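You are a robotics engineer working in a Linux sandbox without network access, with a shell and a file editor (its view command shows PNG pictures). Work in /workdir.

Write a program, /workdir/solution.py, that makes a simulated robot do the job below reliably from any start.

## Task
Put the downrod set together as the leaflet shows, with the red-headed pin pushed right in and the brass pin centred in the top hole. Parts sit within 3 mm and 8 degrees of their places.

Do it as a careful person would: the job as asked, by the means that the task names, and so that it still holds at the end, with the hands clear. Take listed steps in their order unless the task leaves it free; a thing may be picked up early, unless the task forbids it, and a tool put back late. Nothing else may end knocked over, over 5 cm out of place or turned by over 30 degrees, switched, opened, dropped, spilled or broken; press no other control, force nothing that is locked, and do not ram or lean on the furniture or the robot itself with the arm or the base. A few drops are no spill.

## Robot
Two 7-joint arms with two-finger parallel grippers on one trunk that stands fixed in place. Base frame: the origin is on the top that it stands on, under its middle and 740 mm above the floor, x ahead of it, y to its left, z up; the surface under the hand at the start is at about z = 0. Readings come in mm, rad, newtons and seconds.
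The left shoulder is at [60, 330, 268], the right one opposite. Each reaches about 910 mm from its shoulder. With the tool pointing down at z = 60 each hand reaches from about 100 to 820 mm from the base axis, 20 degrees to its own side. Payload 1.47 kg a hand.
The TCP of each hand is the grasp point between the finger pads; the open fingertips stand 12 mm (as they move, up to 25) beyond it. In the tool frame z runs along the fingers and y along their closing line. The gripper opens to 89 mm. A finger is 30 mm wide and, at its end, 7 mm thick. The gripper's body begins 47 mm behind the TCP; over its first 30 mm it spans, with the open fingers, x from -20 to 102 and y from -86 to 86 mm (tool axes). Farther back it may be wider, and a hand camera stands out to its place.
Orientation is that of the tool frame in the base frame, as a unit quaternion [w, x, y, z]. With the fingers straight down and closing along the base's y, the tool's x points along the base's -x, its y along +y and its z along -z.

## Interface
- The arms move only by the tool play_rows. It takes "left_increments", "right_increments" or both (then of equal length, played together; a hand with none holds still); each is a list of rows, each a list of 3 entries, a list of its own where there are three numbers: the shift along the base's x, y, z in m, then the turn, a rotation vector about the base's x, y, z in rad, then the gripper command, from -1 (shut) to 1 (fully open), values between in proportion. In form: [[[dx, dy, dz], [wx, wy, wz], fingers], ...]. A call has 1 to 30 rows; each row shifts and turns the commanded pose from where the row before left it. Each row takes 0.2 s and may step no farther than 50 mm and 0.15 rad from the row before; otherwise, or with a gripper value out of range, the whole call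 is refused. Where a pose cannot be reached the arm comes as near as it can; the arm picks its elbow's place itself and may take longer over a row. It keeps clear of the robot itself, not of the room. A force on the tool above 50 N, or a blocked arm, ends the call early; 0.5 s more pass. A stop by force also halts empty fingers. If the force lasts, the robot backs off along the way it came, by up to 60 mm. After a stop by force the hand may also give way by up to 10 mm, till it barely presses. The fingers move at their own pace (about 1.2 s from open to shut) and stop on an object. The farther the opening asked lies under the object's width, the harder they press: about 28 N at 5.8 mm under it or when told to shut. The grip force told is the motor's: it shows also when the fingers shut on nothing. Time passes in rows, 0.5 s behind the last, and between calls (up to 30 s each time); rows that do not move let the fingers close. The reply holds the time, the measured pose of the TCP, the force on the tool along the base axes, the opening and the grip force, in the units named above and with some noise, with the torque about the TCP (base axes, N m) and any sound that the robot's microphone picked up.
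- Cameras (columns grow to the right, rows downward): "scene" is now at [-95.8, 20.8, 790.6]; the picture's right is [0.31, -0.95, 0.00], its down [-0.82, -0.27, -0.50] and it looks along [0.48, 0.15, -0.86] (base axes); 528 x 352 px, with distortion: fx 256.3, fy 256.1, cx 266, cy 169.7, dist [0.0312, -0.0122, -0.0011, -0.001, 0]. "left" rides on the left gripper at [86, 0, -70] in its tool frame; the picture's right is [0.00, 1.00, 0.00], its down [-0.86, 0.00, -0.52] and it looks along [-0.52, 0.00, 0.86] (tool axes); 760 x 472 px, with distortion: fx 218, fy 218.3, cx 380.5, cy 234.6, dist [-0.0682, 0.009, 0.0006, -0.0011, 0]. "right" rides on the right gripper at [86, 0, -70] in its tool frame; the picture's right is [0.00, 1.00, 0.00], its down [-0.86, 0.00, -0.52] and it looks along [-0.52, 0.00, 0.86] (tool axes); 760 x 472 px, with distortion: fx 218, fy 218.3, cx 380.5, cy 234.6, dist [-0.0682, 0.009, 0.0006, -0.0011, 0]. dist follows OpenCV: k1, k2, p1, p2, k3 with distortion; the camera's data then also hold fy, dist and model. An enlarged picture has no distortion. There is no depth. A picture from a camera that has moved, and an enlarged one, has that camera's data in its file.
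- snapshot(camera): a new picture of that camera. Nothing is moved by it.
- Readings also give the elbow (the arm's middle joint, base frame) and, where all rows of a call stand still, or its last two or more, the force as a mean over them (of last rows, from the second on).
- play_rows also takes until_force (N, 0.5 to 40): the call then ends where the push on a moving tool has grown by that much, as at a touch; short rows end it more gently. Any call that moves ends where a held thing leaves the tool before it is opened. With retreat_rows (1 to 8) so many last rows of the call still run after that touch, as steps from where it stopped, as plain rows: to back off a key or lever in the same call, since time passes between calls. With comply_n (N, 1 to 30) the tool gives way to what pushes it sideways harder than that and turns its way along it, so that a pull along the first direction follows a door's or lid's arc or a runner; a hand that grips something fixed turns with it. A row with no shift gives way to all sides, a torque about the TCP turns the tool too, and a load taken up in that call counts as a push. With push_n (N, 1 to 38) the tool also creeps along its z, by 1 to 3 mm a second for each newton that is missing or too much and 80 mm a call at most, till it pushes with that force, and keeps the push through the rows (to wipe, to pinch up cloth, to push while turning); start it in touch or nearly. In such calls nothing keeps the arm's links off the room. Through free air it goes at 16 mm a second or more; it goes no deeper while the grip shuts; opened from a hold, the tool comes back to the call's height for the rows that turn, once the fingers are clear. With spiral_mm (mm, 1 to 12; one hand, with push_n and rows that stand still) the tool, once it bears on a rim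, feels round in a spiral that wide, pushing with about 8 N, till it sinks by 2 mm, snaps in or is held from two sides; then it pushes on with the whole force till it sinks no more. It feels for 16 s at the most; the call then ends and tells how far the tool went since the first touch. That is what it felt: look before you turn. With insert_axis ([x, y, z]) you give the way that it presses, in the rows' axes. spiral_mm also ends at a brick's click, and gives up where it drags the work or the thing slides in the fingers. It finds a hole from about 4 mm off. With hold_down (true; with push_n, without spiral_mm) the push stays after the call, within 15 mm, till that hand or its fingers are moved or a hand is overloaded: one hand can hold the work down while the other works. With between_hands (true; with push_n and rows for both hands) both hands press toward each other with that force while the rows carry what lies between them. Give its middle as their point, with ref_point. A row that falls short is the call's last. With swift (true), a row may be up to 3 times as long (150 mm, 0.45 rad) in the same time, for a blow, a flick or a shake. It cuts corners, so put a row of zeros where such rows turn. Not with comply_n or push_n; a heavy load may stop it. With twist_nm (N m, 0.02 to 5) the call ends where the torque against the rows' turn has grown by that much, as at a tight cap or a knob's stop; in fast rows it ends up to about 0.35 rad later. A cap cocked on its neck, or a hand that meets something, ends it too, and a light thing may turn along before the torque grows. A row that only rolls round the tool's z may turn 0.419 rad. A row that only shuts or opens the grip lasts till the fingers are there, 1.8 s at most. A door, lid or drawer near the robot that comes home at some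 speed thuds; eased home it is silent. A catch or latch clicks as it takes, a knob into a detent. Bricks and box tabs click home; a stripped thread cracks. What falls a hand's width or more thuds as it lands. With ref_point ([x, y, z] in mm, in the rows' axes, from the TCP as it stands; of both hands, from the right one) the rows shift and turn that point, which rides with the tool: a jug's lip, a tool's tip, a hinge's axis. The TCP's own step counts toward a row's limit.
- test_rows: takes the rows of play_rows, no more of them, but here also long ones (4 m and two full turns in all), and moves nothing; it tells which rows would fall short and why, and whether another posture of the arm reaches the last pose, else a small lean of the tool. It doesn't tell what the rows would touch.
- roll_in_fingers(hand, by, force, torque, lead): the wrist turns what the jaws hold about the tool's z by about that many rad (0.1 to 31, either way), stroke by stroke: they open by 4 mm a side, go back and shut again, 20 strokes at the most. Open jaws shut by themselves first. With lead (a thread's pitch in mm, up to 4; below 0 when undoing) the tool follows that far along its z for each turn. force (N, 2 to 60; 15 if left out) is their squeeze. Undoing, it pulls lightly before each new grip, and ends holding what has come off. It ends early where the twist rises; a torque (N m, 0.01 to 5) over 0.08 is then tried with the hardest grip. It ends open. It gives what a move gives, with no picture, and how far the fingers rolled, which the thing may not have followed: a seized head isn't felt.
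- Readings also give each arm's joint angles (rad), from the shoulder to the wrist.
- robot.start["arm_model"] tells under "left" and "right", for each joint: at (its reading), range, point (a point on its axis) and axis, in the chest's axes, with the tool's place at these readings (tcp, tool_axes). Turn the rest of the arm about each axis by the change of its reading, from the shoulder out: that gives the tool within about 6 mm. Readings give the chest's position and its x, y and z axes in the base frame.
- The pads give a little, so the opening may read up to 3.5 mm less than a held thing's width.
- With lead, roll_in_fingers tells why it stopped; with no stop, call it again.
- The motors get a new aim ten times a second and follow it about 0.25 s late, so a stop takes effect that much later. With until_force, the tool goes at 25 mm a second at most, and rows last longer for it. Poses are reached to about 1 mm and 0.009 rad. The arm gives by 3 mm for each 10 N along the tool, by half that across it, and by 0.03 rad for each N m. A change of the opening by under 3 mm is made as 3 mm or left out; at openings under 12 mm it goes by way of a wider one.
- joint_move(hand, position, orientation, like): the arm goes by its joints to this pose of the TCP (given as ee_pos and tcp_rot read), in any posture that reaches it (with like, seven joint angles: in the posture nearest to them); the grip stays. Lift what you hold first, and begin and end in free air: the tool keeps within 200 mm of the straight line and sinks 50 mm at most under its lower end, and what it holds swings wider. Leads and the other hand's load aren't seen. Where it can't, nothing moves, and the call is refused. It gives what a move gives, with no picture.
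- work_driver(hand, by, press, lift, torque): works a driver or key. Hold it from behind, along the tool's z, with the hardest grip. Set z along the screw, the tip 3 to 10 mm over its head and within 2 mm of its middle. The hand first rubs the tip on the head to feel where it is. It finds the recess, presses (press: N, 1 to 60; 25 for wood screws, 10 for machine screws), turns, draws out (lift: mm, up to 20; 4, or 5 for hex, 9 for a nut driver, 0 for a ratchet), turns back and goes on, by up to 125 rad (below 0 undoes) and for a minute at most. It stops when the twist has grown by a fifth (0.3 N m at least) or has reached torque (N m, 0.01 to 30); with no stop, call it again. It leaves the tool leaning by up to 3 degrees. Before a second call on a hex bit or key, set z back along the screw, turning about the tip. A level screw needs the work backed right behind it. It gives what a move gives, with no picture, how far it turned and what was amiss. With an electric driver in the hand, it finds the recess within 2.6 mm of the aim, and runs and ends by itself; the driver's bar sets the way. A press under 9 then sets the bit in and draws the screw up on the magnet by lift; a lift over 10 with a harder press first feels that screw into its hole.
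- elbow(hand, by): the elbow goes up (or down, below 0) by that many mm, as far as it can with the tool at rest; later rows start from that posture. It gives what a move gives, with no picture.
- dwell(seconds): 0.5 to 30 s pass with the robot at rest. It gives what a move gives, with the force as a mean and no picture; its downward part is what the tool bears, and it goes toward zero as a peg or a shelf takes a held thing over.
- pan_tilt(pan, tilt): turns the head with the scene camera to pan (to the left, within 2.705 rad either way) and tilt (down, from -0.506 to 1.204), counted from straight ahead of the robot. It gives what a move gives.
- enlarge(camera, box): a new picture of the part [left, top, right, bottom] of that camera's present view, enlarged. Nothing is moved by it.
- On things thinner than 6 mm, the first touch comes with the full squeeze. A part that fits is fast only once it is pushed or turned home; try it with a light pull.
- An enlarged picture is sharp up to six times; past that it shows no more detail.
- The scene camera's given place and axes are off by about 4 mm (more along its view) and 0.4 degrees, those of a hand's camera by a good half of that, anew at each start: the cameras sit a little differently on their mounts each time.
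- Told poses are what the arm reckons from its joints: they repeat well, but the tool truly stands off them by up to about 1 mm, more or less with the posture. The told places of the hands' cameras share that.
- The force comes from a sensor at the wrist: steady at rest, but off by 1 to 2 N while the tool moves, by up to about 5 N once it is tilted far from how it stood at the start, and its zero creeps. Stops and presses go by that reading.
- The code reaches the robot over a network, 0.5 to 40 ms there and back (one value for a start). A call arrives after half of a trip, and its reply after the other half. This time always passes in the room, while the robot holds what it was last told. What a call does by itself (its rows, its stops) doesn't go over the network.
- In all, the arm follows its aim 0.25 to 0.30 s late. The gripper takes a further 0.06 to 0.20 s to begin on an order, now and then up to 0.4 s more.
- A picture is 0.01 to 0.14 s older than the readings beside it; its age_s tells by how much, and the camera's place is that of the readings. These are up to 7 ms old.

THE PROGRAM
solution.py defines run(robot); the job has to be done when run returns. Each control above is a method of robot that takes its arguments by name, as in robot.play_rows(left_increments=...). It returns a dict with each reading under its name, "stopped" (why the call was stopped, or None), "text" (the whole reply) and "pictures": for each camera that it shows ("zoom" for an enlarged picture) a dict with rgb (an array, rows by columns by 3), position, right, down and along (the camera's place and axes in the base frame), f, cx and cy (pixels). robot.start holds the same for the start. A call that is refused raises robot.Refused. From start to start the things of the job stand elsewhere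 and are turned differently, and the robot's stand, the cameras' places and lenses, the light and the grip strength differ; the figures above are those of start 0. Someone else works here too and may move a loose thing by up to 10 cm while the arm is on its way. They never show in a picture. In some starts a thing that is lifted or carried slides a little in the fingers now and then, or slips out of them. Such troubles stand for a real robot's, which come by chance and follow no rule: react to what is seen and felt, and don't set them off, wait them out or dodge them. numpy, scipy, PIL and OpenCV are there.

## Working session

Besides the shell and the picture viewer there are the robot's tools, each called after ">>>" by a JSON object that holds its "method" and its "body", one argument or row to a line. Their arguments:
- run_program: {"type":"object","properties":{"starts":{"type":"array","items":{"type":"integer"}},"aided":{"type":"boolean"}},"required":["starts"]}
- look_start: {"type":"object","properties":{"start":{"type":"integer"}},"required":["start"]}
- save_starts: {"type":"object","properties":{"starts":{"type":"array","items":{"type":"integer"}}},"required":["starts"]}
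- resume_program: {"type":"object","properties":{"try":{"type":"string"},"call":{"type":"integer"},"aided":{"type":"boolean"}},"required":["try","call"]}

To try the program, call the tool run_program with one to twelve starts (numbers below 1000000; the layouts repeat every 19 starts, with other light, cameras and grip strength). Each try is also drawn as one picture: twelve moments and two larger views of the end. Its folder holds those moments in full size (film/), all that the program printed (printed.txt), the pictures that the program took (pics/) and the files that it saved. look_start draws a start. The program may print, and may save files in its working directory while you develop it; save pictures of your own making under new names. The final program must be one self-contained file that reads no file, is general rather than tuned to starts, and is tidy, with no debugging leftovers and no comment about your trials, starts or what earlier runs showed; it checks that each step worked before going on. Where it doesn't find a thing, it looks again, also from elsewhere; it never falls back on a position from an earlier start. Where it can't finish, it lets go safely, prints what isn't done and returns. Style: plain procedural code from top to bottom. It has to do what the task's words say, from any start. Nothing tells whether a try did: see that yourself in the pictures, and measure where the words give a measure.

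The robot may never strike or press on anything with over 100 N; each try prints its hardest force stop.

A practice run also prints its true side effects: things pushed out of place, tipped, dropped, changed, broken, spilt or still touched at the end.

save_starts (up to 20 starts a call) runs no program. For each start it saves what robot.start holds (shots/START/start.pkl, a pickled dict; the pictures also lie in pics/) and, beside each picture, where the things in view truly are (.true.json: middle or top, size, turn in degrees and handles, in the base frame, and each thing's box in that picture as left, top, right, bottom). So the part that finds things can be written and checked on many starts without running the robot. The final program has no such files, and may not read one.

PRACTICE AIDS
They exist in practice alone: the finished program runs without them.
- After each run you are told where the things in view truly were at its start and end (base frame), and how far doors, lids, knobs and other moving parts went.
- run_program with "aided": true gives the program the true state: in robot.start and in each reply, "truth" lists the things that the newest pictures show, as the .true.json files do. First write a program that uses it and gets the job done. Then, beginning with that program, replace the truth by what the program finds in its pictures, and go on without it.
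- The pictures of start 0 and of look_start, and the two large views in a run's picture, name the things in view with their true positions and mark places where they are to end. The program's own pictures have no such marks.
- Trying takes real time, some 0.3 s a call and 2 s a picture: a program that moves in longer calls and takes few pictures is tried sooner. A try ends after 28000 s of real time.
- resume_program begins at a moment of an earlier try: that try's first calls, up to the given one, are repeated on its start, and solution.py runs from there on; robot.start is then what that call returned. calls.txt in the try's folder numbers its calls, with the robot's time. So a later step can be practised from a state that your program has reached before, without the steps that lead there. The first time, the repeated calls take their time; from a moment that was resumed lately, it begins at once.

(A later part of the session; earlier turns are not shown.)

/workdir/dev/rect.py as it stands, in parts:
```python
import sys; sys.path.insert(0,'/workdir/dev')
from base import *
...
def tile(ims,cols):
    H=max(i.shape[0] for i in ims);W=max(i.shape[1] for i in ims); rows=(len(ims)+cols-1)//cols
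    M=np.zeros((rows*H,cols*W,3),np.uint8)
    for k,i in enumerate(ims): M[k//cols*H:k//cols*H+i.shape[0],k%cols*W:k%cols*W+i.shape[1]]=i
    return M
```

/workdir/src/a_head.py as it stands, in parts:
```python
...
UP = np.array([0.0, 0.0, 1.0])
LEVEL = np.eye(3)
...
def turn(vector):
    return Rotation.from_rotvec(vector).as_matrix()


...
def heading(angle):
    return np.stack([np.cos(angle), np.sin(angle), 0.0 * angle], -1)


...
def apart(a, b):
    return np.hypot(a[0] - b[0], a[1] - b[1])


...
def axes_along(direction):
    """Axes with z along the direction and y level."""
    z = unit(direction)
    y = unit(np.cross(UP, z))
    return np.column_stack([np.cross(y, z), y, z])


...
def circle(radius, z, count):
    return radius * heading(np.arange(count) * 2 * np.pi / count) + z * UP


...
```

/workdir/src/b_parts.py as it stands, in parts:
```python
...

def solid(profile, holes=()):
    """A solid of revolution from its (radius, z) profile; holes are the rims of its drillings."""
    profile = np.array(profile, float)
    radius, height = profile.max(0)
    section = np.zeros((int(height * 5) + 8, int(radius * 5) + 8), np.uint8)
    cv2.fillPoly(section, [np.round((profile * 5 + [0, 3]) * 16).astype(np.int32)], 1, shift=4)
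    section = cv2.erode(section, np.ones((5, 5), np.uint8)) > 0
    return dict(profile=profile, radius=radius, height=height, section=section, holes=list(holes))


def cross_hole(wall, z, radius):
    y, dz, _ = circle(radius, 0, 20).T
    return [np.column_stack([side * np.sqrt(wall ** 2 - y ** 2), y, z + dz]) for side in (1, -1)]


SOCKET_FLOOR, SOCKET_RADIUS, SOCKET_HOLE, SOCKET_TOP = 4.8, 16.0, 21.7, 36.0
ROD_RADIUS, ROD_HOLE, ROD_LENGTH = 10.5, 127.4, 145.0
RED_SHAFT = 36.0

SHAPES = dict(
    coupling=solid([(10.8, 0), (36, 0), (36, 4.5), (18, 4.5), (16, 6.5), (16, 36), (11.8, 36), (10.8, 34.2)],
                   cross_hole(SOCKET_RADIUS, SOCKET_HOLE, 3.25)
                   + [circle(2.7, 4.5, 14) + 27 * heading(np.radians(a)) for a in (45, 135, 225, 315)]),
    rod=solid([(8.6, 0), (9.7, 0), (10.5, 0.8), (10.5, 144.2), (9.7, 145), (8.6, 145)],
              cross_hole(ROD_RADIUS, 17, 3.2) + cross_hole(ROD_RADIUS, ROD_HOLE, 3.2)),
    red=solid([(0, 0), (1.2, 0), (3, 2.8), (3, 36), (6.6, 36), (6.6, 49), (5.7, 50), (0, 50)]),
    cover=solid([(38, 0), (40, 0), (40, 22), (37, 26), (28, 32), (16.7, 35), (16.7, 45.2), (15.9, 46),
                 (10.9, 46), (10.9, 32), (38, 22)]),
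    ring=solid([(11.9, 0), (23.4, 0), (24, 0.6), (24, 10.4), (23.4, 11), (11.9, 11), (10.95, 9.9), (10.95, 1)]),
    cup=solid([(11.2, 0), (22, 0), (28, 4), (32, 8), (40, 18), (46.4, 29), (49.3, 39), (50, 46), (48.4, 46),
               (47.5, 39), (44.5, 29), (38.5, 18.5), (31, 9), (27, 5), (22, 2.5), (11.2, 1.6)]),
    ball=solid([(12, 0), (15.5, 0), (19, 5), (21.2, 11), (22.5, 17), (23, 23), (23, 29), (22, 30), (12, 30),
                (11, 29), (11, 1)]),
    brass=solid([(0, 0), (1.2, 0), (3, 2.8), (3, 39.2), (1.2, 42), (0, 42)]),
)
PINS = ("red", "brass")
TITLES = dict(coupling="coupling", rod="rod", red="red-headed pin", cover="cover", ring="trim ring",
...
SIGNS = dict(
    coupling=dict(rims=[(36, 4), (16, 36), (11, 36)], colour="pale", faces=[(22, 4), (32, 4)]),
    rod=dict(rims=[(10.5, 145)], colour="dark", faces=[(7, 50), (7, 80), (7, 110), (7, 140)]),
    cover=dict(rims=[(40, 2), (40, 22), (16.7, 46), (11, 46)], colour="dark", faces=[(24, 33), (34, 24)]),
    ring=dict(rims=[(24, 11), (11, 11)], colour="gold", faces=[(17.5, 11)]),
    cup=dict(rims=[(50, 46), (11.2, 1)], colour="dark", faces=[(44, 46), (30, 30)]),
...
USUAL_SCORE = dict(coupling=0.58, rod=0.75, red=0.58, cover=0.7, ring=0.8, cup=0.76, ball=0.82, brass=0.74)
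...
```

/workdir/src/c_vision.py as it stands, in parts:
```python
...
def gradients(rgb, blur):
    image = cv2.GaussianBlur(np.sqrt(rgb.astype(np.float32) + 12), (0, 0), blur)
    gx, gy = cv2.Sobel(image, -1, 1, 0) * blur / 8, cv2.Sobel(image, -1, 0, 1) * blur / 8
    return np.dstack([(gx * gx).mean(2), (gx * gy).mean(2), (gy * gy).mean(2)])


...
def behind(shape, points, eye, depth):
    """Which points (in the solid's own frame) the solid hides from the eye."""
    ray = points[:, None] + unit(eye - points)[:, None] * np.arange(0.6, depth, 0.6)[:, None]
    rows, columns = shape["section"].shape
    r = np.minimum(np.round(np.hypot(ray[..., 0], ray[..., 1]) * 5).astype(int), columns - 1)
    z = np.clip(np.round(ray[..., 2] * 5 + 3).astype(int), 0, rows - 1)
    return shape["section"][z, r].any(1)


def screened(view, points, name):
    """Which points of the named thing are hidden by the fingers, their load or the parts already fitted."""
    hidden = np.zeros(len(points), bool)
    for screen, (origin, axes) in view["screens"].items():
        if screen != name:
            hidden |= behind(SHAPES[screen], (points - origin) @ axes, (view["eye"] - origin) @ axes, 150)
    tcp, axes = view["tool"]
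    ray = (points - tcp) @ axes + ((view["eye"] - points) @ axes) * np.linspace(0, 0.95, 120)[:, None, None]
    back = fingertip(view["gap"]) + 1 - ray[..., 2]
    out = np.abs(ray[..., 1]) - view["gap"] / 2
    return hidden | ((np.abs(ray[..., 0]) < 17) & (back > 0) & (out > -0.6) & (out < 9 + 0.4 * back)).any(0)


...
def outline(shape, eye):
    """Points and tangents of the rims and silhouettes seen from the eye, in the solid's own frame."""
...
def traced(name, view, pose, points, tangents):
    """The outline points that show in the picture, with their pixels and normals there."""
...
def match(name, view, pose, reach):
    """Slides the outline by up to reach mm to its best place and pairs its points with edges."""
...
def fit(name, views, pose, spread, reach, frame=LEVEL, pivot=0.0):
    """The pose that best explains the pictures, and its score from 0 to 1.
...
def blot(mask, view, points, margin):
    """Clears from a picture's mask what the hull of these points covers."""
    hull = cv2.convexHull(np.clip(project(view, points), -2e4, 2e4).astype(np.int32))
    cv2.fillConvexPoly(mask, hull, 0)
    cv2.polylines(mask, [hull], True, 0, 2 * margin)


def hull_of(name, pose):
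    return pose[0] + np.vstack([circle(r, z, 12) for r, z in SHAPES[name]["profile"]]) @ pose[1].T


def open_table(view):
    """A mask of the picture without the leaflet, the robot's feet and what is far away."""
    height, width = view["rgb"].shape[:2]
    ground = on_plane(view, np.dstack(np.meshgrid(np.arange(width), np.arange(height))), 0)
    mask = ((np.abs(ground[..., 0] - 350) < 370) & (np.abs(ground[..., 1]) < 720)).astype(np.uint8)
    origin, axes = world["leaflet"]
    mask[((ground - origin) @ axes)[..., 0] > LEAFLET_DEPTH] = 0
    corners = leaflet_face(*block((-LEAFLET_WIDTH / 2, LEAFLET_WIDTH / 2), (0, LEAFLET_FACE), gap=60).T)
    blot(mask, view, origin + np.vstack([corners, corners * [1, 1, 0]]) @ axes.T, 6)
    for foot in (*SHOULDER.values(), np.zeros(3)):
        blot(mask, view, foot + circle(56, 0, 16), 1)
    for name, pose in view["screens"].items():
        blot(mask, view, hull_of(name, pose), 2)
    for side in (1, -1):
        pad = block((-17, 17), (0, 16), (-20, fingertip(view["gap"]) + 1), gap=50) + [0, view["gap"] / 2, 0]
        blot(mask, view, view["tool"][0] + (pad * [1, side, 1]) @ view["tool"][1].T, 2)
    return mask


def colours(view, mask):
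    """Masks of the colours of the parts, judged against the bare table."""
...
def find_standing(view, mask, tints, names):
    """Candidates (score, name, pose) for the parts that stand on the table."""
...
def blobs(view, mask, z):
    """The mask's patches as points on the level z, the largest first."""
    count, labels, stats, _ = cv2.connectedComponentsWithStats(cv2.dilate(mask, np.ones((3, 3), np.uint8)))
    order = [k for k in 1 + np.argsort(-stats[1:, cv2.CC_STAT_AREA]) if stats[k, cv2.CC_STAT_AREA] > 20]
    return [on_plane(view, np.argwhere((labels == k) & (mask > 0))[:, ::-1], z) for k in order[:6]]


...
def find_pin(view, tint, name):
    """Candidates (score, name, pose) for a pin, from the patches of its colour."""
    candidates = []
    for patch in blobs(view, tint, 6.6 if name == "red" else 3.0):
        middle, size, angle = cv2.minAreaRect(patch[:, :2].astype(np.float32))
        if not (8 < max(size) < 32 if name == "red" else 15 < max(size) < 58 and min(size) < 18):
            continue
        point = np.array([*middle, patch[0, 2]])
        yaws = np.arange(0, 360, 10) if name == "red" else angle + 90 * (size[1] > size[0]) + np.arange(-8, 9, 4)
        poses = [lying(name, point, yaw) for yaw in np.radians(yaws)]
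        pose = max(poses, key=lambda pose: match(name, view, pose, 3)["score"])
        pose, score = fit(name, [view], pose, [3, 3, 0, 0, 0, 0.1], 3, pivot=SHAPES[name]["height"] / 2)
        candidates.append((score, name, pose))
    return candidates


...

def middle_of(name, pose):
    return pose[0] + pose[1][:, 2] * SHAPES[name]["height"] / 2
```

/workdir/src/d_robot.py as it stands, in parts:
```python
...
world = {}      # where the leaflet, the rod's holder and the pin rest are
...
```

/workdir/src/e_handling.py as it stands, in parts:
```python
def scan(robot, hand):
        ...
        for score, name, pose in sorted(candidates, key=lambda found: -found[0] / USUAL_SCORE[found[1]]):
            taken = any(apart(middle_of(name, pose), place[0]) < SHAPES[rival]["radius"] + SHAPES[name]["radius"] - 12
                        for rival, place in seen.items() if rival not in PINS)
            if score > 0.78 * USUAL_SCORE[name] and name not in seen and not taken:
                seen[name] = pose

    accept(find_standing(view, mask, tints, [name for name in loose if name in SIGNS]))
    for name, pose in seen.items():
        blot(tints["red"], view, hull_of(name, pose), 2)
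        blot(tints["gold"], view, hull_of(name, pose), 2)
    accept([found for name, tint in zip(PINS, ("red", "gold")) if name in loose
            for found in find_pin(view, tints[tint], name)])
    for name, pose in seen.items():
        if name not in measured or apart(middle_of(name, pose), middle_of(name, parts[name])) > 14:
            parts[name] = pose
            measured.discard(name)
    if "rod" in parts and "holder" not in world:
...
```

>>> {"method": "run_program", "body": {
  "starts": [3,0,5],
  "aided": true
}}

```text
start 3: the program ran to its end; ended at 314 s after 200 calls; force stops 0; side effects: dr trim is still touched; picture: runs/019_start3/film.png
truly, at the start (base frame, mm): motor coupling middle [227.0, 196.0, 18.0], turned 53.0 degrees; short downrod middle [370.0, 455.0, 73.0], turned -60.0 degrees; red-headed pin middle [106.0, 114.0, 5.0], turned -87.0 degrees; coupling cover middle [291.0, 329.0, 23.0], turned -115.0 degrees; trim ring middle [503.0, 412.0, 6.0], turned 3.0 degrees; ceiling cup middle [409.0, -92.0, 23.0], turned -4.0 degrees; hanger ball middle [418.0, 214.0, 15.0], turned -95.0 degrees; brass pin middle [440.0, 23.0, 3.0], turned 57.0 degrees; downrod leaflet middle [622.0, 146.0, 133.0], turned -91.0 degrees
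truly, at the end (base frame, mm): motor coupling middle [262.0, -96.0, 18.0], turned 45.0 degrees; short downrod middle [370.0, 455.0, 73.0], turned -59.0 degrees; red-headed pin middle [106.0, 114.0, 5.0], turned -87.0 degrees; coupling cover middle [332.0, -490.0, 23.0], turned -171.0 degrees; trim ring middle [432.0, 104.0, 90.0], turned 51.0 degrees; ceiling cup middle [391.0, -155.0, 23.0], turned 109.0 degrees; hanger ball middle [379.0, 295.0, 15.0], turned -95.0 degrees; brass pin middle [440.0, 23.0, 3.0], turned 57.0 degrees; downrod leaflet middle [622.0, 146.0, 133.0], turned -91.0 degrees

start 0: the program ran to its end; ended at 607 s after 319 calls; force stops 0; side effects: none; picture: runs/019_start0/film.png
truly, at the start (base frame, mm): motor coupling middle [408.0, 221.0, 18.0], turned -171.0 degrees; short downrod middle [370.0, 405.0, 73.0], turned -60.0 degrees; red-headed pin middle [428.0, 70.0, 5.0], turned -121.0 degrees; coupling cover middle [204.0, 430.0, 23.0], turned 135.0 degrees; trim ring middle [300.0, 315.0, 6.0], turned 62.0 degrees; ceiling cup middle [410.0, -83.0, 23.0], turned -43.0 degrees; hanger ball middle [190.0, 142.0, 15.0], turned -90.0 degrees; brass pin middle [302.0, 55.0, 6.0], turned -131.0 degrees; downrod leaflet middle [613.0, 196.0, 133.0], turned -93.0 degrees
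truly, at the end (base frame, mm): motor coupling middle [221.0, -122.0, 18.0], turned 179.0 degrees; short downrod middle [339.0, 225.0, 11.0], turned -94.0 degrees; red-headed pin middle [476.0, 63.0, 5.0], turned -62.0 degrees; coupling cover middle [228.0, -131.0, 29.0], turned -1.0 degrees; trim ring middle [272.0, 90.0, 6.0], turned -6.0 degrees; ceiling cup middle [445.0, 116.0, 23.0], turned 122.0 degrees; hanger ball middle [172.0, 131.0, 15.0], turned -90.0 degrees; brass pin middle [310.0, 48.0, 6.0], turned -133.0 degrees; downrod leaflet middle [613.0, 196.0, 133.0], turned -93.0 degrees

start 5: the program ran to its end; ended at 376 s after 242 calls; force stops 0; side effects: none; picture: runs/019_start5/film.png
truly, at the start (base frame, mm): motor coupling middle [230.0, 341.0, 18.0], turned 80.0 degrees; short downrod middle [370.0, 355.0, 73.0], turned -60.0 degrees; red-headed pin middle [233.0, -134.0, 5.0], turned -26.0 degrees; coupling cover middle [136.0, 130.0, 23.0], turned 108.0 degrees; trim ring middle [173.0, 16.0, 6.0], turned 174.0 degrees; ceiling cup middle [343.0, -154.0, 23.0], turned -1.0 degrees; hanger ball middle [351.0, 176.0, 15.0], turned 52.0 degrees; brass pin middle [271.0, -46.0, 6.0], turned -100.0 degrees; downrod leaflet middle [597.0, 38.0, 133.0], turned -84.0 degrees
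truly, at the end (base frame, mm): motor coupling middle [308.0, 247.0, 18.0], turned 11.0 degrees; short downrod middle [369.0, 79.0, 11.0], turned 77.0 degrees; red-headed pin middle [233.0, -134.0, 5.0], turned -26.0 degrees; coupling cover middle [187.0, 278.0, 23.0], turned -40.0 degrees; trim ring middle [304.0, 177.0, 6.0], turned 155.0 degrees; ceiling cup middle [374.0, -111.0, 23.0], turned -47.0 degrees; hanger ball middle [412.0, -7.0, 15.0], turned 76.0 degrees; brass pin middle [271.0, -46.0, 6.0], turned -100.0 degrees; downrod leaflet middle [597.0, 38.0, 133.0], turned -84.0 degrees
```

```bash
cd /workdir; grep -A3 "time_s" runs/019_start3/log.txt | cut -c1-900 | head -5; for s in 3 0 5; do echo -- $s; grep "elbow \|joint_move\|!!\|refused" runs/019_start$s/log.txt | grep -v time_s | cut -c1-170 | head -24; done
python3 - <<'E'
import pickle,cv2,numpy as np,sys
sys.path.insert(0,'dev')
from rect import tile
ims=[]
for s in (3,0,5):
    for d in pickle.load(open(f'runs/019_start{s}/drops.pkl','rb')):
        t=[x['truth'][0] for x in d['shots'] if x['truth']]
        print(s,d['name'],len(d['shots']),t and (t[-1]['centre'],t[-1]['tilt'],t[-1]['foot_top_z']))
        if d['shots']: ims.append(cv2.resize(d['shots'][min(1,len(d['shots'])-1)]['view']['rgb'][::-1,::-1],None,fx=.42,fy=.42,interpolation=cv2.INTER_AREA))
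cv2.imwrite('pics/m1.png',tile(ims,4)[...,::-1])
E
```

```text
  23.6 ['stopped', 'text', 'time_s', 'left_ee_pos', 'left_tcp_rot', 'left_force', 'left_moment', 'left_grip_width', 'left_grip_force', 'left_joint angles', 'left_elbow', 'right_ee_pos', 'right_tcp_rot', 'right_force', 'right_moment', 'right_grip_width', 'right_grip_force', 'right_joint angles', 'right_elbow', 'chest position', 'chest axes', 'head pan, tilt', 'truth', 'pictures', 'arm_model', 'left_mean force', 'right_mean force', "left joints allow a turn about the tool's z of", "right joints allow a turn about the tool's z of"]
  23.6 time_s: 23.6
left_ee_pos: [232.7, 575.8, 339.7]
left_tcp_rot: [-0.001, 0.09, 0.996, -0.001]
left_force: [0.3, 0.5, 0.0]
-- 3
  30.8   elbow [ 0.2 -0.1  0.6  1.7  0.1  1.5  0.8] -> [ 0.2 -0.1  0.6  1.7  0.1  1.5  0.8] [-0.42  0.1  -0.35]
 141.1   elbow [ 0.3 -0.5 -0.6  2.5 -0.4  1.1 -0.6] -> [-0.2 -0.4 -0.2  2.5 -0.1  1.  -0.8] [ 0.31 -0.22  0.23]
 162.8   elbow [-0.3 -0.7  0.5  2.6  0.4  1.1  0.8] -> [ 0.1 -0.6  0.2  2.7  0.1  1.1  1. ] [ 0.01 -0.01 -0.33]
 187.2   elbow [ 0.6  0.8  0.9  2.5  0.5 -1.3 -0.6] -> [ 1.   0.6  0.4  2.5  0.5 -1.1 -0.3] [0.28 0.13 0.04]
 199.4   elbow [ 2.2  0.7 -1.5  1.5  0.7  1.6  0.7] -> [ 1.4  0.2 -0.2  1.5  0.1  1.4  1.2] [0.75 0.54 0.97]
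 212.9   elbow [ 0.7 -0.3 -0.6  2.4 -0.2  1.   0. ] -> [ 0.7 -0.3 -0.6  2.4 -0.2  1.   0. ] [0.01 0.05 0.29]
 225.5 !! the fingers closed to 0 mm, not on the hanger ball
 256.3   elbow [-1.1 -0.7  1.5  1.6  0.7  1.6  0.4] -> [-1.3 -0.3  2.1  1.6  0.3  1.4  0.8] [ 0.14 -0.07 -0.31]
 287.6   elbow [-0.4  0.5  1.7  2.8 -2.3  1.2  2.4] -> [-0.7  0.1  2.1  2.8 -2.3  0.9  2.7] [-0.37  0.51 -0.37]
 298.8   elbow [-1.8  1.   1.9  2.3 -1.   1.4 -0.7] -> [-2.7  0.2  2.5  2.4 -0.2  0.9 -1.4] [-0.27 -0.43 -0.84]
 301.9   elbow [-2.6 -0.3  2.4  2.3  0.3  0.7 -1.7] -> [-2.6 -0.3  2.4  2.3  0.3  0.7 -1.7] [-0.18 -0.06 -0.28]
 314.4 !! stopped in row 13 (left hand): the arm was blocked (arm near the robot's body); the commanded pose is now the measured one
-- 0
  31.5   elbow [ 0.3 -0.1  0.5  1.7  0.1  1.5  0.8] -> [ 0.3 -0.1  0.5  1.7  0.1  1.5  0.8] [ 0.    0.35 -0.77]
  42.7   elbow [ 0.7 -0.4 -0.5  2.5 -0.2  1.   0. ] -> [ 0.7 -0.4 -0.5  2.5 -0.2  1.   0. ] [-0.26 -0.06 -0.46]
 113.0   elbow [ 0.7  0.   0.5  1.9 -0.   1.2  1.5] -> [ 0.7  0.   0.5  1.9 -0.   1.2  1.5] [-0.01  0.3  -1.19]
 118.0   elbow [ 0.7  0.3  0.5  2.2 -0.2  0.7  1.6] -> [ 0.7  0.3  0.5  2.2 -0.2  0.7  1.6] [-0.26  0.06  0.06]
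 123.0   elbow [ 0.5  0.2  0.7  2.1 -0.1  0.9  0.1] -> [ 0.5  0.2  0.7  2.1 -0.1  0.9  0.1] [ 0.13  0.33 -0.07]
 128.2   elbow [ 0.4  0.4  0.8  2.2 -0.4  0.8 -1.2] -> [ 0.5  0.3  0.7  2.2 -0.3  0.7 -1.3] [0.13 0.33 0.38]
 131.9   elbow [ 0.4  0.   0.8  1.9 -0.   1.2 -1.5] -> [ 0.4  0.   0.8  1.9 -0.   1.2 -1.5] [-0.08  0.12  0.04]
 182.9   elbow [ 0.5 -1.  -0.7  2.7 -0.3  1.6  0.7] -> [-0.2 -0.7 -0.1  2.7  0.   1.5  0.2] [ 0.11 -0.09 -0.35]
 201.8   elbow [ 2.4 -1.1 -1.7  2.7  0.3 -0.1 -1.8] -> [ 2.8 -0.2 -2.1  2.6  1.7  0.7 -2.7] [-0.24 -0.19  0.26]
 213.1   elbow [ 2.4  1.  -2.   1.9  0.9  1.7  0.3] -> [ 3.   0.3 -2.1  2.   0.3  1.3  0.8] [ 0.09  0.3  -0.04]
 375.9   elbow [ 0.5 -1.1 -0.6  2.6 -0.5  1.6  0.2] -> [-0.2 -0.9 -0.1  2.6 -0.1  1.4 -0.3] [0.3  0.1  0.19]
 390.6   elbow [ 0.4 -1.1 -0.5  2.6 -0.4  1.5  0.2] -> [-0.  -0.9 -0.2  2.6 -0.2  1.4 -0.2] [ 0.2  -0.28  0.15]
 404.8   elbow [-0.2 -0.2  0.7  2.1  0.1  1.2  0.4] -> [-0.2 -0.2  0.7  2.1  0.1  1.2  0.4] [0.35 0.31 0.42]
 478.9   elbow [-0.1 -0.9  0.7  2.5  0.5  1.5  1.8] -> [ 0.6 -0.7  0.2  2.5  0.1  1.3  2.2] [ 0.   -0.08  0.46]
 566.3 !! cannot find the coupling
 573.2   elbow [ 0.5 -0.9 -0.6  2.8 -0.5  1.2  0.3] -> [-0.  -0.8 -0.2  2.9 -0.1  1.1 -0.1] [-0.22  0.43  0.08]
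 591.1   elbow [ 1.2 -1.5 -1.9  3.1 -1.4  0.6 -0.7] -> [ 1.3 -1.1 -1.7  3.2 -0.7  0.2 -1.1] [-0.04 -0.28 -0.1 ]
-- 5
  31.4   elbow [-0.4 -0.3  1.   1.7  0.2  1.6  0.7] -> [-0.2 -0.2  0.9  1.7  0.2  1.5  0.7] [-0.25  0.49 -0.38]
  45.7   elbow [ 0.5 -0.6 -0.5  2.9 -0.4  1.2  0.1] -> [ 0.4 -0.6 -0.4  2.9 -0.3  1.1  0. ] [-0.34  0.38  0.11]
 169.9   elbow [ 1.1 -0.2 -0.5  2.3 -0.1  1.   1.4] -> [ 1.1 -0.2 -0.5  2.3 -0.1  1.   1.4] [-0.14  0.14  0.  ]
 187.0   elbow [ 0.7  0.   0.5  2.1 -0.   1.  -0. ] -> [ 0.7  0.   0.5  2.1 -0.   1.  -0. ] [-0.18 -0.05 -0.59]
 192.1   elbow [ 0.8  0.2  0.7  2.2 -0.2  0.8  0.2] -> [ 0.8  0.2  0.7  2.2 -0.2  0.8  0.2] [0.24 0.1  0.04]
 213.8   elbow [ 1.6  0.5 -0.5  1.6  0.3  1.1 -0.1] -> [ 1.4  0.4 -0.3  1.6  0.1  1.1  0. ] [0.1  0.19 0.21]
 229.0   elbow [ 1.5  0.1 -0.9  2.6  2.   0.7 -2.6] -> [ 1.5  0.1 -0.9  2.6  2.   0.7 -2.6] [ 0.    0.1  -0.01]
 238.7   elbow [ 0.1 -0.1  0.6  1.9  0.1  1.3  0.7] -> [ 0.1 -0.1  0.6  1.9  0.1  1.3  0.7] [0.14 0.   0.39]
 243.8   elbow [ 0.   0.3  0.8  1.9 -0.2  1.1  0.1] -> [ 0.   0.3  0.8  1.9 -0.2  1.1  0.1] [ 0.    0.07 -0.11]
 249.4   elbow [ 0.1  0.1  0.7  2.2 -0.1  0.8  1.3] -> [ 0.1  0.1  0.7  2.2 -0.1  0.8  1.3] [0.07 0.18 0.42]
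 282.1   elbow [ 1.4 -0.3 -0.6  2.3 -0.2  1.   0.1] -> [ 1.4 -0.3 -0.6  2.3 -0.2  1.   0.1] [ 0.35 -0.11  0.45]
 290.0   elbow [-0.2 -0.5  0.9  2.6  0.5  0.9  0.8] -> [ 0.5 -0.3  0.2  2.7  0.1  0.8  1.2] [-0.06 -0.13 -0.79]
 320.7   elbow [ 0.4  0.4  0.9  1.5 -0.3  1.4  1.3] -> [ 0.5  0.3  0.7  1.5 -0.2  1.4  1.3] [-0.28  0.11  0.31]
 327.0   elbow [ 0.4  0.9  1.2  1.4 -0.8  1.4  0.8] -> [ 0.9  0.5  0.3  1.4 -0.2  1.2  0.4] [ 0.16 -0.03  0.41]
 352.4   elbow [-0.9 -0.6  2.2  2.7  0.1 -0.9  0.6] -> [-1.3 -0.5  2.6  2.7  0.3 -0.9  0.2] [ 0.31 -0.1   0.  ]
 362.9   elbow [-0.8 -0.7  1.5  1.7  0.7  1.5  0.7] -> [-0.8 -0.3  1.8  1.7  0.3  1.4  0.9] [-0.17 -0.07 -0.21]
 369.2   elbow [ 0.3  0.6  1.1  1.6 -0.6  1.3  0.7] -> [ 0.6  0.4  0.6  1.6 -0.3  1.2  0.5] [ 0.28  0.21 -0.22]
 375.8   elbow [ 0.2  0.4  1.   2.  -0.4  1.   2. ] -> [ 0.7  0.2  0.4  2.  -0.1  0.9  1.7] [-0.17 -0.14 -0.01]
3 rod 3 ([370.0, 455.0, 73.0], 0, [0.0, 145.0])
3 cover 3 ([332.0, -490.0, 23.0], 0, [0.0, 46.0])
3 cup 3 ([391.0, -155.0, 23.0], 0, [0.0, 46.0])
3 coupling 0 []
0 rod 2 ([335.0, 175.0, 11.0], 90, [-3.0, 24.0])
0 cover 3 ([228.0, -131.0, 29.0], 9, [-2.0, 60.0])
0 ball 3 ([172.0, 131.0, 15.0], 0, [0.0, 30.0])
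0 cup 3 ([445.0, 116.0, 23.0], 0, [0.0, 46.0])
0 ring 3 ([272.0, 90.0, 6.0], 0, [0.0, 11.0])
5 rod 2 ([366.0, 66.0, 11.0], 90, [-4.0, 25.0])
5 cover 0 []
5 ball 3 ([412.0, -7.0, 15.0], 0, [0.0, 30.0])
5 cup 3 ([374.0, -111.0, 23.0], 0, [0.0, 46.0])
5 coupling 3 ([308.0, 247.0, 18.0], 0, [0.0, 36.0])
5 ring 3 ([304.0, 177.0, 6.0], 0, [0.0, 11.0])
```

View /workdir/pics/m1.png

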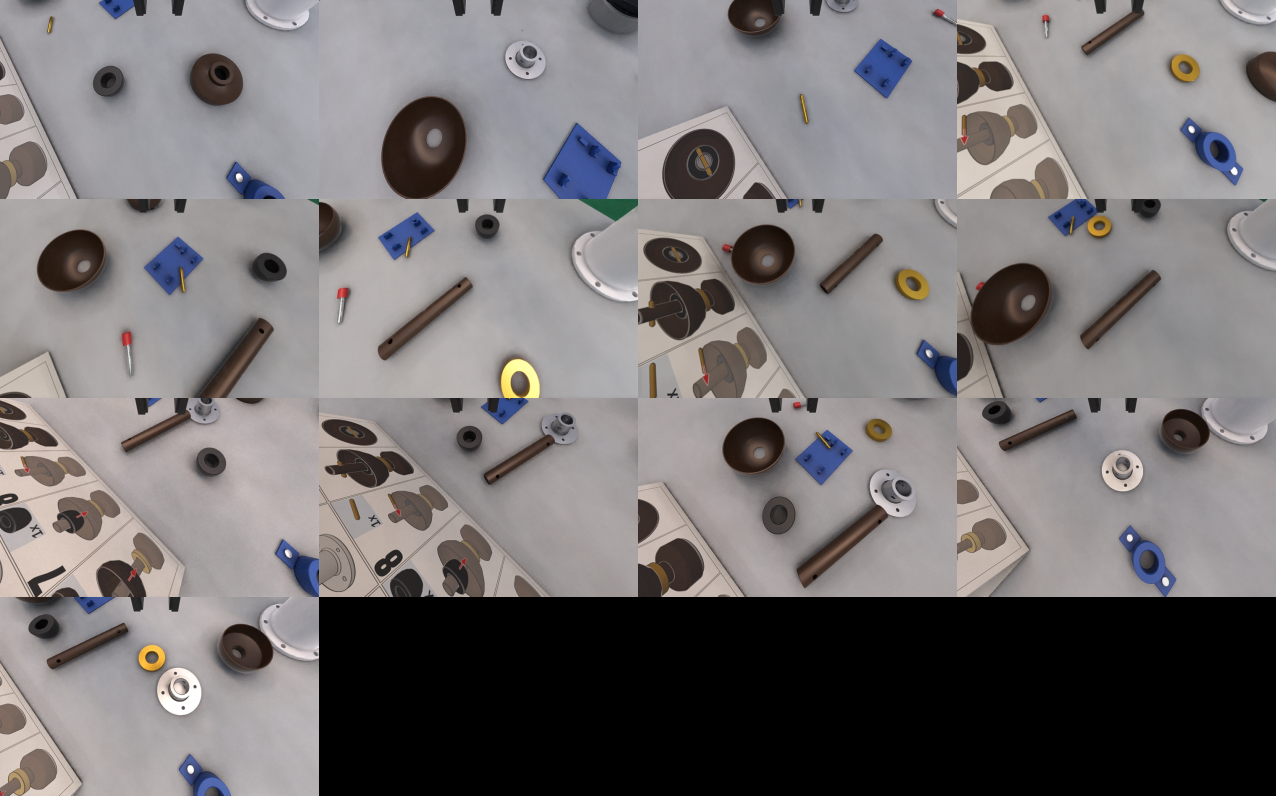

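```bash
cd /workdir && for s in 3 0 5; do echo -- $s; grep -h "joint_move" runs/019_start$s/log.txt | sed 's/time_s.*//' | cut -c1-150 | head -14; done; grep -B7 -A1 "fingers closed" runs/019_start3/log.txt | cut -c1-150; grep -A45 "^  23.6 time_s" runs/019_start3/log.txt | grep -i "mean\|allow" | head; grep -B1 -A1 "joint_move" runs/019_start3/calls.txt | head -12
```

```text
-- 3
  32.3   joint_move [ 0.2 -0.1  0.6  1.7  0.1  1.5  0.8] -> [ 0.8 -0.1  0.   1.7  0.   1.5  0.8] [ 0.08  0.5  -0.55] 
 214.2   joint_move [ 0.7 -0.3 -0.6  2.4 -0.2  1.   0. ] -> [ 0.3 -0.3 -0.1  2.4 -0.   1.  -0.1] [ 0.01  0.25 -0.21] 
 259.5   joint_move [-1.3 -0.3  2.1  1.6  0.3  1.4  0.8] -> [ 0.9  0.1  0.   1.7 -0.   1.3  0.9] [ 0.14 -0.27 -0.31] 
-- 0
  32.9   joint_move [ 0.3 -0.1  0.5  1.7  0.1  1.5  0.8] -> [ 0.8 -0.1  0.1  1.7  0.   1.5  0.8] [-0.5   0.45 -0.57] 
  43.9   joint_move [ 0.7 -0.4 -0.5  2.5 -0.2  1.   0. ] -> [ 0.3 -0.3 -0.1  2.5 -0.   1.  -0.1] [ 0.14  0.04 -0.76] 
 114.3   joint_move [ 0.7  0.   0.5  1.9 -0.   1.2  1.5] -> [ 0.7  0.   0.5  1.9 -0.   1.2  1.5] [ 0.19  0.4  -0.19] 
 133.4   joint_move [ 0.4  0.   0.8  1.9 -0.   1.2 -1.5] -> [ 0.4  0.   0.8  1.9 -0.   1.2 -1.5] [ 0.02 -0.08 -0.06] 
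 216.4   joint_move [ 3.   0.3 -2.1  2.   0.3  1.3  0.8] -> [ 1.  -0.1  0.1  2.   0.   1.3  1. ] [-0.21  0.3  -0.24] 
 405.8   joint_move [-0.2 -0.2  0.7  2.1  0.1  1.2  0.4] -> [-0.  -0.2  0.5  2.1  0.1  1.2  0.4] [0.05 0.21 0.42] 
-- 5
  33.2   joint_move [-0.2 -0.2  0.9  1.7  0.2  1.5  0.7] -> [ 0.8 -0.1  0.   1.7  0.   1.5  0.8] [ 0.35 -0.01 -0.78] 
 171.3   joint_move [ 1.1 -0.2 -0.5  2.3 -0.1  1.   1.4] -> [ 0.6 -0.2 -0.   2.3 -0.   1.   1.3] [-0.04  0.04  0.  ] 
 188.9   joint_move [ 0.7  0.   0.5  2.1 -0.   1.  -0. ] -> [ 0.7  0.   0.6  2.1 -0.   1.  -0. ] [-0.08  0.05 -0.79] 
 239.7   joint_move [ 0.1 -0.1  0.6  1.9  0.1  1.3  0.7] -> [-0.  -0.1  0.7  1.9  0.1  1.3  0.7] [-0.06  0.    0.49] 
 244.5   joint_move [ 0.   0.3  0.8  1.9 -0.2  1.1  0.1] -> [ 0.   0.3  0.8  1.9 -0.2  1.1  0.1] [ 0.    0.07 -0.11] 
 284.5   joint_move [ 1.4 -0.3 -0.6  2.3 -0.2  1.   0.1] -> [-0.1 -0.3  0.8  2.3  0.3  1.  -0.2] [-0.05 -0.11 -0.15] 
 322.1   joint_move [ 0.5  0.3  0.7  1.5 -0.2  1.4  1.3] -> [ 0.2  0.6  1.3  1.5 -0.5  1.5  1.5] [0.02 0.51 0.21] 
 364.7   joint_move [-0.8 -0.3  1.8  1.7  0.3  1.4  0.9] -> [ 0.1  0.2  1.2  1.7 -0.2  1.3  1.3] [ 0.33  0.13 -0.31] 
 370.6   joint_move [ 0.6  0.4  0.6  1.6 -0.3  1.2  0.5] -> [ 0.3  0.7  1.2  1.6 -0.7  1.3  0.8] [ 0.58 -0.19  0.68] 
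 216.6 l go<go 3 [417.6 214.7  86.2] yaw -15 lean 0 F [-0.3, 0.1, 0.2] w 65.2 q [ 0.3 -0.1 -0.   2.6  0.   0.6  0. ]  
 216.6   fit ball measure<pick # [34] 0.59 at [416.96 214.48   0.11] d [-0.57  0.08  0.11] rot [0. 0. 0.] yaw 0.0
 216.6   take ball {'cost': 0.0, 'room': 30.0, 'direct': 1.0}
 218.1 l move<take 1 [416.8 214.7  86.1] yaw -15 lean 0 F [-0.3, 0.0, 0.2] w 65.2 q [ 0.3 -0.1 -0.   2.6  0.   0.6  0. ]  
 220.8 l feel<take 9 [417.  214.6  41.4] yaw -15 lean 0 F [-0.2, -0.1, 0.1] w 65.2 q [ 0.3  0.1 -0.   2.6  0.   0.5  0. ]  
 223.2 l grip<take 2 [416.9 214.4  41.4] yaw -15 lean 0 F [-0.4, 0.2, 0.2] w 0.0 q [ 0.3  0.1 -0.   2.6 -0.   0.5  0.1]  
 225.5 l grip<take 2 [416.9 214.4  41.3] yaw -15 lean 0 F [-0.3, 0.3, 0.1] w 64.4 q [ 0.3  0.1 -0.   2.6 -0.   0.5  0.1]  
 225.5 !! the fingers closed to 0 mm, not on the hanger ball
 230.3 l go<go 18 [306.  -62.2 205.6] yaw -105 lean 0 F [-0.6, 0.0, 0.2] w 24.4 q [ 0.7  0.   0.3  2.1  0.   1.  -0.8]  
left_mean force: [0.12, 0.38, -0.03]
right_mean force: [0.21, -0.07, 0.03]
right joints allow a turn about the tool's z of: [2.269, -6.283]
11 30.8 s elbow
12 32.3 s joint_move
13 32.3 s enlarge
--
132 212.9 s elbow
133 214.2 s joint_move
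134 214.4 s enlarge
--
158 256.3 s elbow
159 259.5 s joint_move
160 259.5 s enlarge
```

```bash
cd /workdir && cp -r src src_v1 && python3 - <<'E'
p='src/b_parts.py'; s=open(p).read()
old=s[s.index("def solid("):s.index("def cross_hole(")]
new='''def solid(profile, holes=()):
    """A solid of revolution from its (radius, z) profile; holes are the rims of its drillings.

    field tells the distance from it on a 0.2 mm grid of its section; skin is points all over it."""
    profile = np.array(profile, float)
    radius, height = profile.max(0)
    section = np.zeros((int(height * 5) + 300, int(radius * 5) + 150), np.uint8)
    cv2.fillPoly(section, [np.round((profile * 5 + [0, 150]) * 16).astype(np.int32)], 1, shift=4)
    outside, inside = [cv2.distanceTransform(image, cv2.DIST_L2, 5) for image in (1 - section, section)]
    rims = np.vstack([np.linspace(a, b, int(np.linalg.norm(b - a) / 12) + 1, endpoint=False)
                      for a, b in zip(profile, np.roll(profile, -1, 0))])
    return dict(profile=profile, radius=radius, height=height, holes=list(holes), field=(outside - inside) / 5,
                skin=np.vstack([circle(r, z, 8 + 4 * int(r / 12)) for r, z in rims]))


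def gap_to(shape, points):
    """How far points in the solid's own frame are from it, true up to 30 mm; below 0 inside it."""
    rows, columns = shape["field"].shape
    r = np.minimum(np.round(np.hypot(points[..., 0], points[..., 1]) * 5).astype(int), columns - 1)
    return shape["field"][np.clip(np.round(points[..., 2] * 5 + 150).astype(int), 0, rows - 1), r]


def skin_of(name, pose):
    return pose[0] + SHAPES[name]["skin"] @ pose[1].T


def middle_of(name, pose):
    return pose[0] + pose[1][:, 2] * SHAPES[name]["height"] / 2


def reversed_pose(name, pose):
    """The pose of the part in the same place with its ends swapped."""
    return pose[0] + SHAPES[name]["height"] * pose[1][:, 2], pose[1] @ turn([np.pi, 0, 0])


'''
s=s.replace(old,new)
s=s.replace("= 4.8, 16.0, 21.7, 36.0","= 5.0, 16.0, 22.0, 36.0").replace("10.5, 127.4, 145.0","10.5, 128.0, 145.0")
s=s.replace("(6.6, 36), (6.6, 49), (5.7, 50)","(6.5, 36), (6.5, 49), (5.7, 50)")
open(p,'w').write(s)

p='src/c_vision.py'; s=open(p).read()
old=s[s.index('    rows, columns = shape["section"].shape'):s.index("def screened(")]
s=s.replace(old,'    return (gap_to(shape, ray) < -0.5).any(1)\n\n\n')
old=s[s.index("def hull_of("):s.index("def open_table(")]
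s=s.replace(old,"").replace("hull_of(","skin_of(")
s=s[:s.index("def middle_of(")].rstrip()+"\n"
s=s.replace("6.6 if name","6.5 if name")
s+='''

def any_attitude(name, views, point, yaw, reach):
    """The pose and score of a part that may lie any way round, seen in line with this point."""
    shape, view = SHAPES[name], views[-1]
    slopes = np.radians((-25, -12, 0, 12, 25) if name == "rod" else (-65, -40, -15, 10, 35, 60))
    yaws = yaw + np.radians((-6, 0, 6) if name == "rod" else np.arange(0, 360, 30))
    attitudes = [axes_along(heading(a) + np.tan(slope) * UP) for slope in slopes for a in yaws]
    poses = []
    for axes in attitudes + [LEVEL, turn([np.pi, 0, 0])]:
        middle = axes[:, 2] * shape["height"] / 2
        z = middle[2] - (shape["skin"] @ axes[2]).min()
        poses.append((view["eye"] + (point - view["eye"]) * (view["eye"][2] - z) / (view["eye"][2] - point[2]) - middle,
                      axes))
    poses.sort(key=lambda pose: -match(name, view, pose, reach)["score"])
    spread = [10, 10, 3 * len(views), 0.2, 0.2, 0.2]
    return max((fit(name, views, pose, spread, reach, pivot=shape["height"] / 2) for pose in poses[:6]),
               key=lambda result: result[1])


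def find_fallen(view, mask, name):
    """Candidates (score, name, pose) for a part in any attitude, from the edges that the mask leaves."""
    gradient = gradients(view["rgb"], 1.0)
    busy = mask * (gradient[..., 0] + gradient[..., 2] > 0.04).astype(np.uint8)
    across = max(2 * SHAPES[name]["radius"], SHAPES[name]["height"])
    candidates = []
    for patch in blobs(view, cv2.morphologyEx(busy, cv2.MORPH_CLOSE, np.ones((11, 11), np.uint8)), 15):
        middle, size, angle = cv2.minAreaRect(patch[:, :2].astype(np.float32))
        if 0.55 * across < max(size) < 1.7 * across and min(size) > 0.7 * SHAPES[name]["radius"]:
            yaw = np.radians(angle + 90 * (size[1] > size[0]))
            pose, score = any_attitude(name, [view], np.array([*middle, 15]), yaw, 0.2 * across)
            candidates.append((score, name, pose))
    return candidates
'''
open(p,'w').write(s)
E
sed -i 's/hull_of(/skin_of(/g' src/d_robot.py src/e_handling.py src/f_steps.py
cat > dev/t_fallen.py <<'E'
import sys,pickle,time,glob,cv2,numpy as np
sys.path.insert(0,'/workdir/dev')
from rect import tile
exec(''.join(open(f).read() for f in sorted(glob.glob('/workdir/src/[a-f]_*.py'))))
np.set_printoptions(precision=1,suppress=True)
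def clean(v): return {k:x for k,x in v.items() if not isinstance(k,float)}
cases=[]
for s,nm,who,k in ((0,'rod','rod',1),(0,'ring','rod',0),(0,'ring','rod',1),(5,'rod','rod',1),(5,'ring','cover',0),(5,'ring','cover',1),(5,'coupling','cover',1),(5,'ball','ball',0),(5,'ball','ball',1),(5,'ring','coupling',1),(5,'ring','ball',1),(0,'cover','cover',0)):
    d=[x for x in pickle.load(open(f'/workdir/runs/019_start{s}/drops.pkl','rb')) if x['name']==nm][0]
    cases.append((who,clean(d['shots'][k]['view']),d['world']['leaflet']))
def fromlog(run,i):
    e=pickle.load(open(f'/workdir/runs/{run}/log.pkl','rb'))[i]; v=clean(e['view']); v['rgb']=cv2.imdecode(e['jpg'],1); return v
L0=cases[0][2]
cases+= [('ball',fromlog('017_start0',i),L0) for i in (68,69,72)]+[('rod',fromlog('018_start1',i),(np.array([480.,238,0]),LEVEL)) for i in (24,25)]
ims=[]
for who,v,leaf in cases:
    world['leaflet']=leaf; t=time.time()
    mask=open_table(v); tints=colours(v,mask)
    found=sorted(find_standing(v,mask,tints,[n for n in SIGNS if n not in v['screens']]),key=lambda c:-c[0]/USUAL_SCORE[c[1]]); seen={}
    for sc,n,p in found:
        if sc>0.78*USUAL_SCORE[n] and n not in seen and not any(apart(p[0],q[0])<SHAPES[n]['radius']+SHAPES[m]['radius']-12 for m,q in seen.items()): seen[n]=p
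    for n,p in seen.items():
        if n!=who: blot(mask,v,skin_of(n,p),4)
    mask[cv2.dilate(tints['blue'],np.ones((11,11),np.uint8))>0]=0
    c=find_fallen(v,mask,who)
    print(len(ims),who,'standing:',[(n,round(s,2)) for s,n,p in found if seen.get(n) is p],[(round(s,2),middle_of(n,p).round().tolist(),round(np.degrees(np.arcsin(p[1][2,2])))) for s,n,p in c],f'{time.time()-t:.1f}s')
    im=v['rgb'].copy(); im[mask==0]//=2
    for j,(sc,n,p) in enumerate(sorted(c,key=lambda c:-c[0])):
        for u,w in traced(n,v,p,*outline(SHAPES[n],(v['eye']-p[0])@p[1]))[1]: cv2.circle(im,(int(u),int(w)),1,(0,255,0) if j==0 else (255,0,0),-1)
    im=cv2.resize(im[::-1,::-1],None,fx=.42,fy=.42,interpolation=cv2.INTER_AREA); cv2.putText(im,f'{len(ims)} {who}',(3,14),0,.5,(255,255,0),1); ims.append(im)
cv2.imwrite('/workdir/pics/m1.png',tile(ims,4)[...,::-1])
E
python3 dev/t_fallen.py 2>&1 | sed 's/np.float[0-9]*//g'
```

```text
0 rod standing: [('ring', (0.81))] [((0.79), [336.0, 175.0, 10.0], 5), ((0.38), [240.0, 385.0, 73.0], -63), ((0.38), [153.0, 314.0, 39.0], -22)] 1.5s
1 rod standing: [('ring', (0.86)), ('ball', (0.77)), ('cover', (0.59))] [((0.78), [340.0, 225.0, 11.0], 3), ((0.41), [437.0, 115.0, 72.0], -86), ((0.3), [134.0, 293.0, 37.0], -30), ((0.38), [96.0, -287.0, 11.0], -2), ((0.25), [268.0, -59.0, 72.0], -87)] 2.2s
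2 rod standing: [('ring', (0.78)), ('cup', (0.71))] [((0.74), [340.0, 225.0, 10.0], 1), ((0.35), [144.0, 304.0, 39.0], 34)] 1.3s
3 rod standing: [('ball', (0.79))] [((0.8), [366.0, 64.0, 7.0], 3)] 0.8s
4 cover standing: [('coupling', (0.68)), ('ball', (0.75)), ('cup', (0.65))] [((0.41), [321.0, 166.0, 40.0], 64), ((0.32), [262.0, -91.0, 40.0], 52), ((0.54), [78.0, -268.0, 32.0], -45)] 2.6s
5 cover standing: [('coupling', (0.71)), ('ring', (0.86)), ('ball', (0.81))] [((0.5), [388.0, -76.0, 31.0], -40)] 1.2s
6 cover standing: [('coupling', (0.7)), ('ball', (0.81))] [((0.42), [396.0, 44.0, 50.0], 53)] 1.3s
7 ball standing: [('cup', (0.84)), ('ball', (0.79)), ('coupling', (0.56))] [((0.8), [412.0, -6.0, 22.0], 77), ((0.41), [263.0, -122.0, 26.0], -34)] 1.9s
8 ball standing: [('ball', (0.8)), ('coupling', (0.53))] [((0.8), [412.0, -8.0, 15.0], 89)] 1.0s
9 coupling standing: [('coupling', (0.71)), ('ring', (0.86)), ('ball', (0.81))] [((0.71), [308.0, 247.0, 18.0], 89), ((0.59), [382.0, -87.0, 24.0], -59)] 1.8s
10 ball standing: [('coupling', (0.71)), ('ring', (0.86)), ('ball', (0.81))] [] 0.5s
11 cover standing: [('cup', (0.86)), ('ball', (0.8)), ('cover', (0.64))] [((0.65), [228.0, -135.0, 23.0], 87)] 1.2s
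12 ball standing: [] [((0.65), [213.0, 90.0, 27.0], -28)] 1.9s
13 ball standing: [] [((0.69), [220.0, 96.0, 27.0], -37)] 1.7s
14 ball standing: [] [((0.44), [105.0, 240.0, 20.0], 58), ((0.74), [232.0, -114.0, 22.0], 31)] 3.1s
15 rod standing: [('cover', (0.77)), ('ball', (0.83)), ('cup', (0.63))] [((0.28), [412.0, 215.0, 75.0], -85), ((0.76), [120.0, -303.0, 26.0], 25), ((0.6), [120.0, 297.0, 25.0], -17)] 1.6s
16 rod standing: [('cover', (0.77)), ('cup', (0.81)), ('ball', (0.83))] [((0.34), [127.0, 300.0, 25.0], -18), ((0.31), [133.0, -277.0, 39.0], 28), ((0.27), [413.0, 198.0, 39.0], 26)] 1.7s
```

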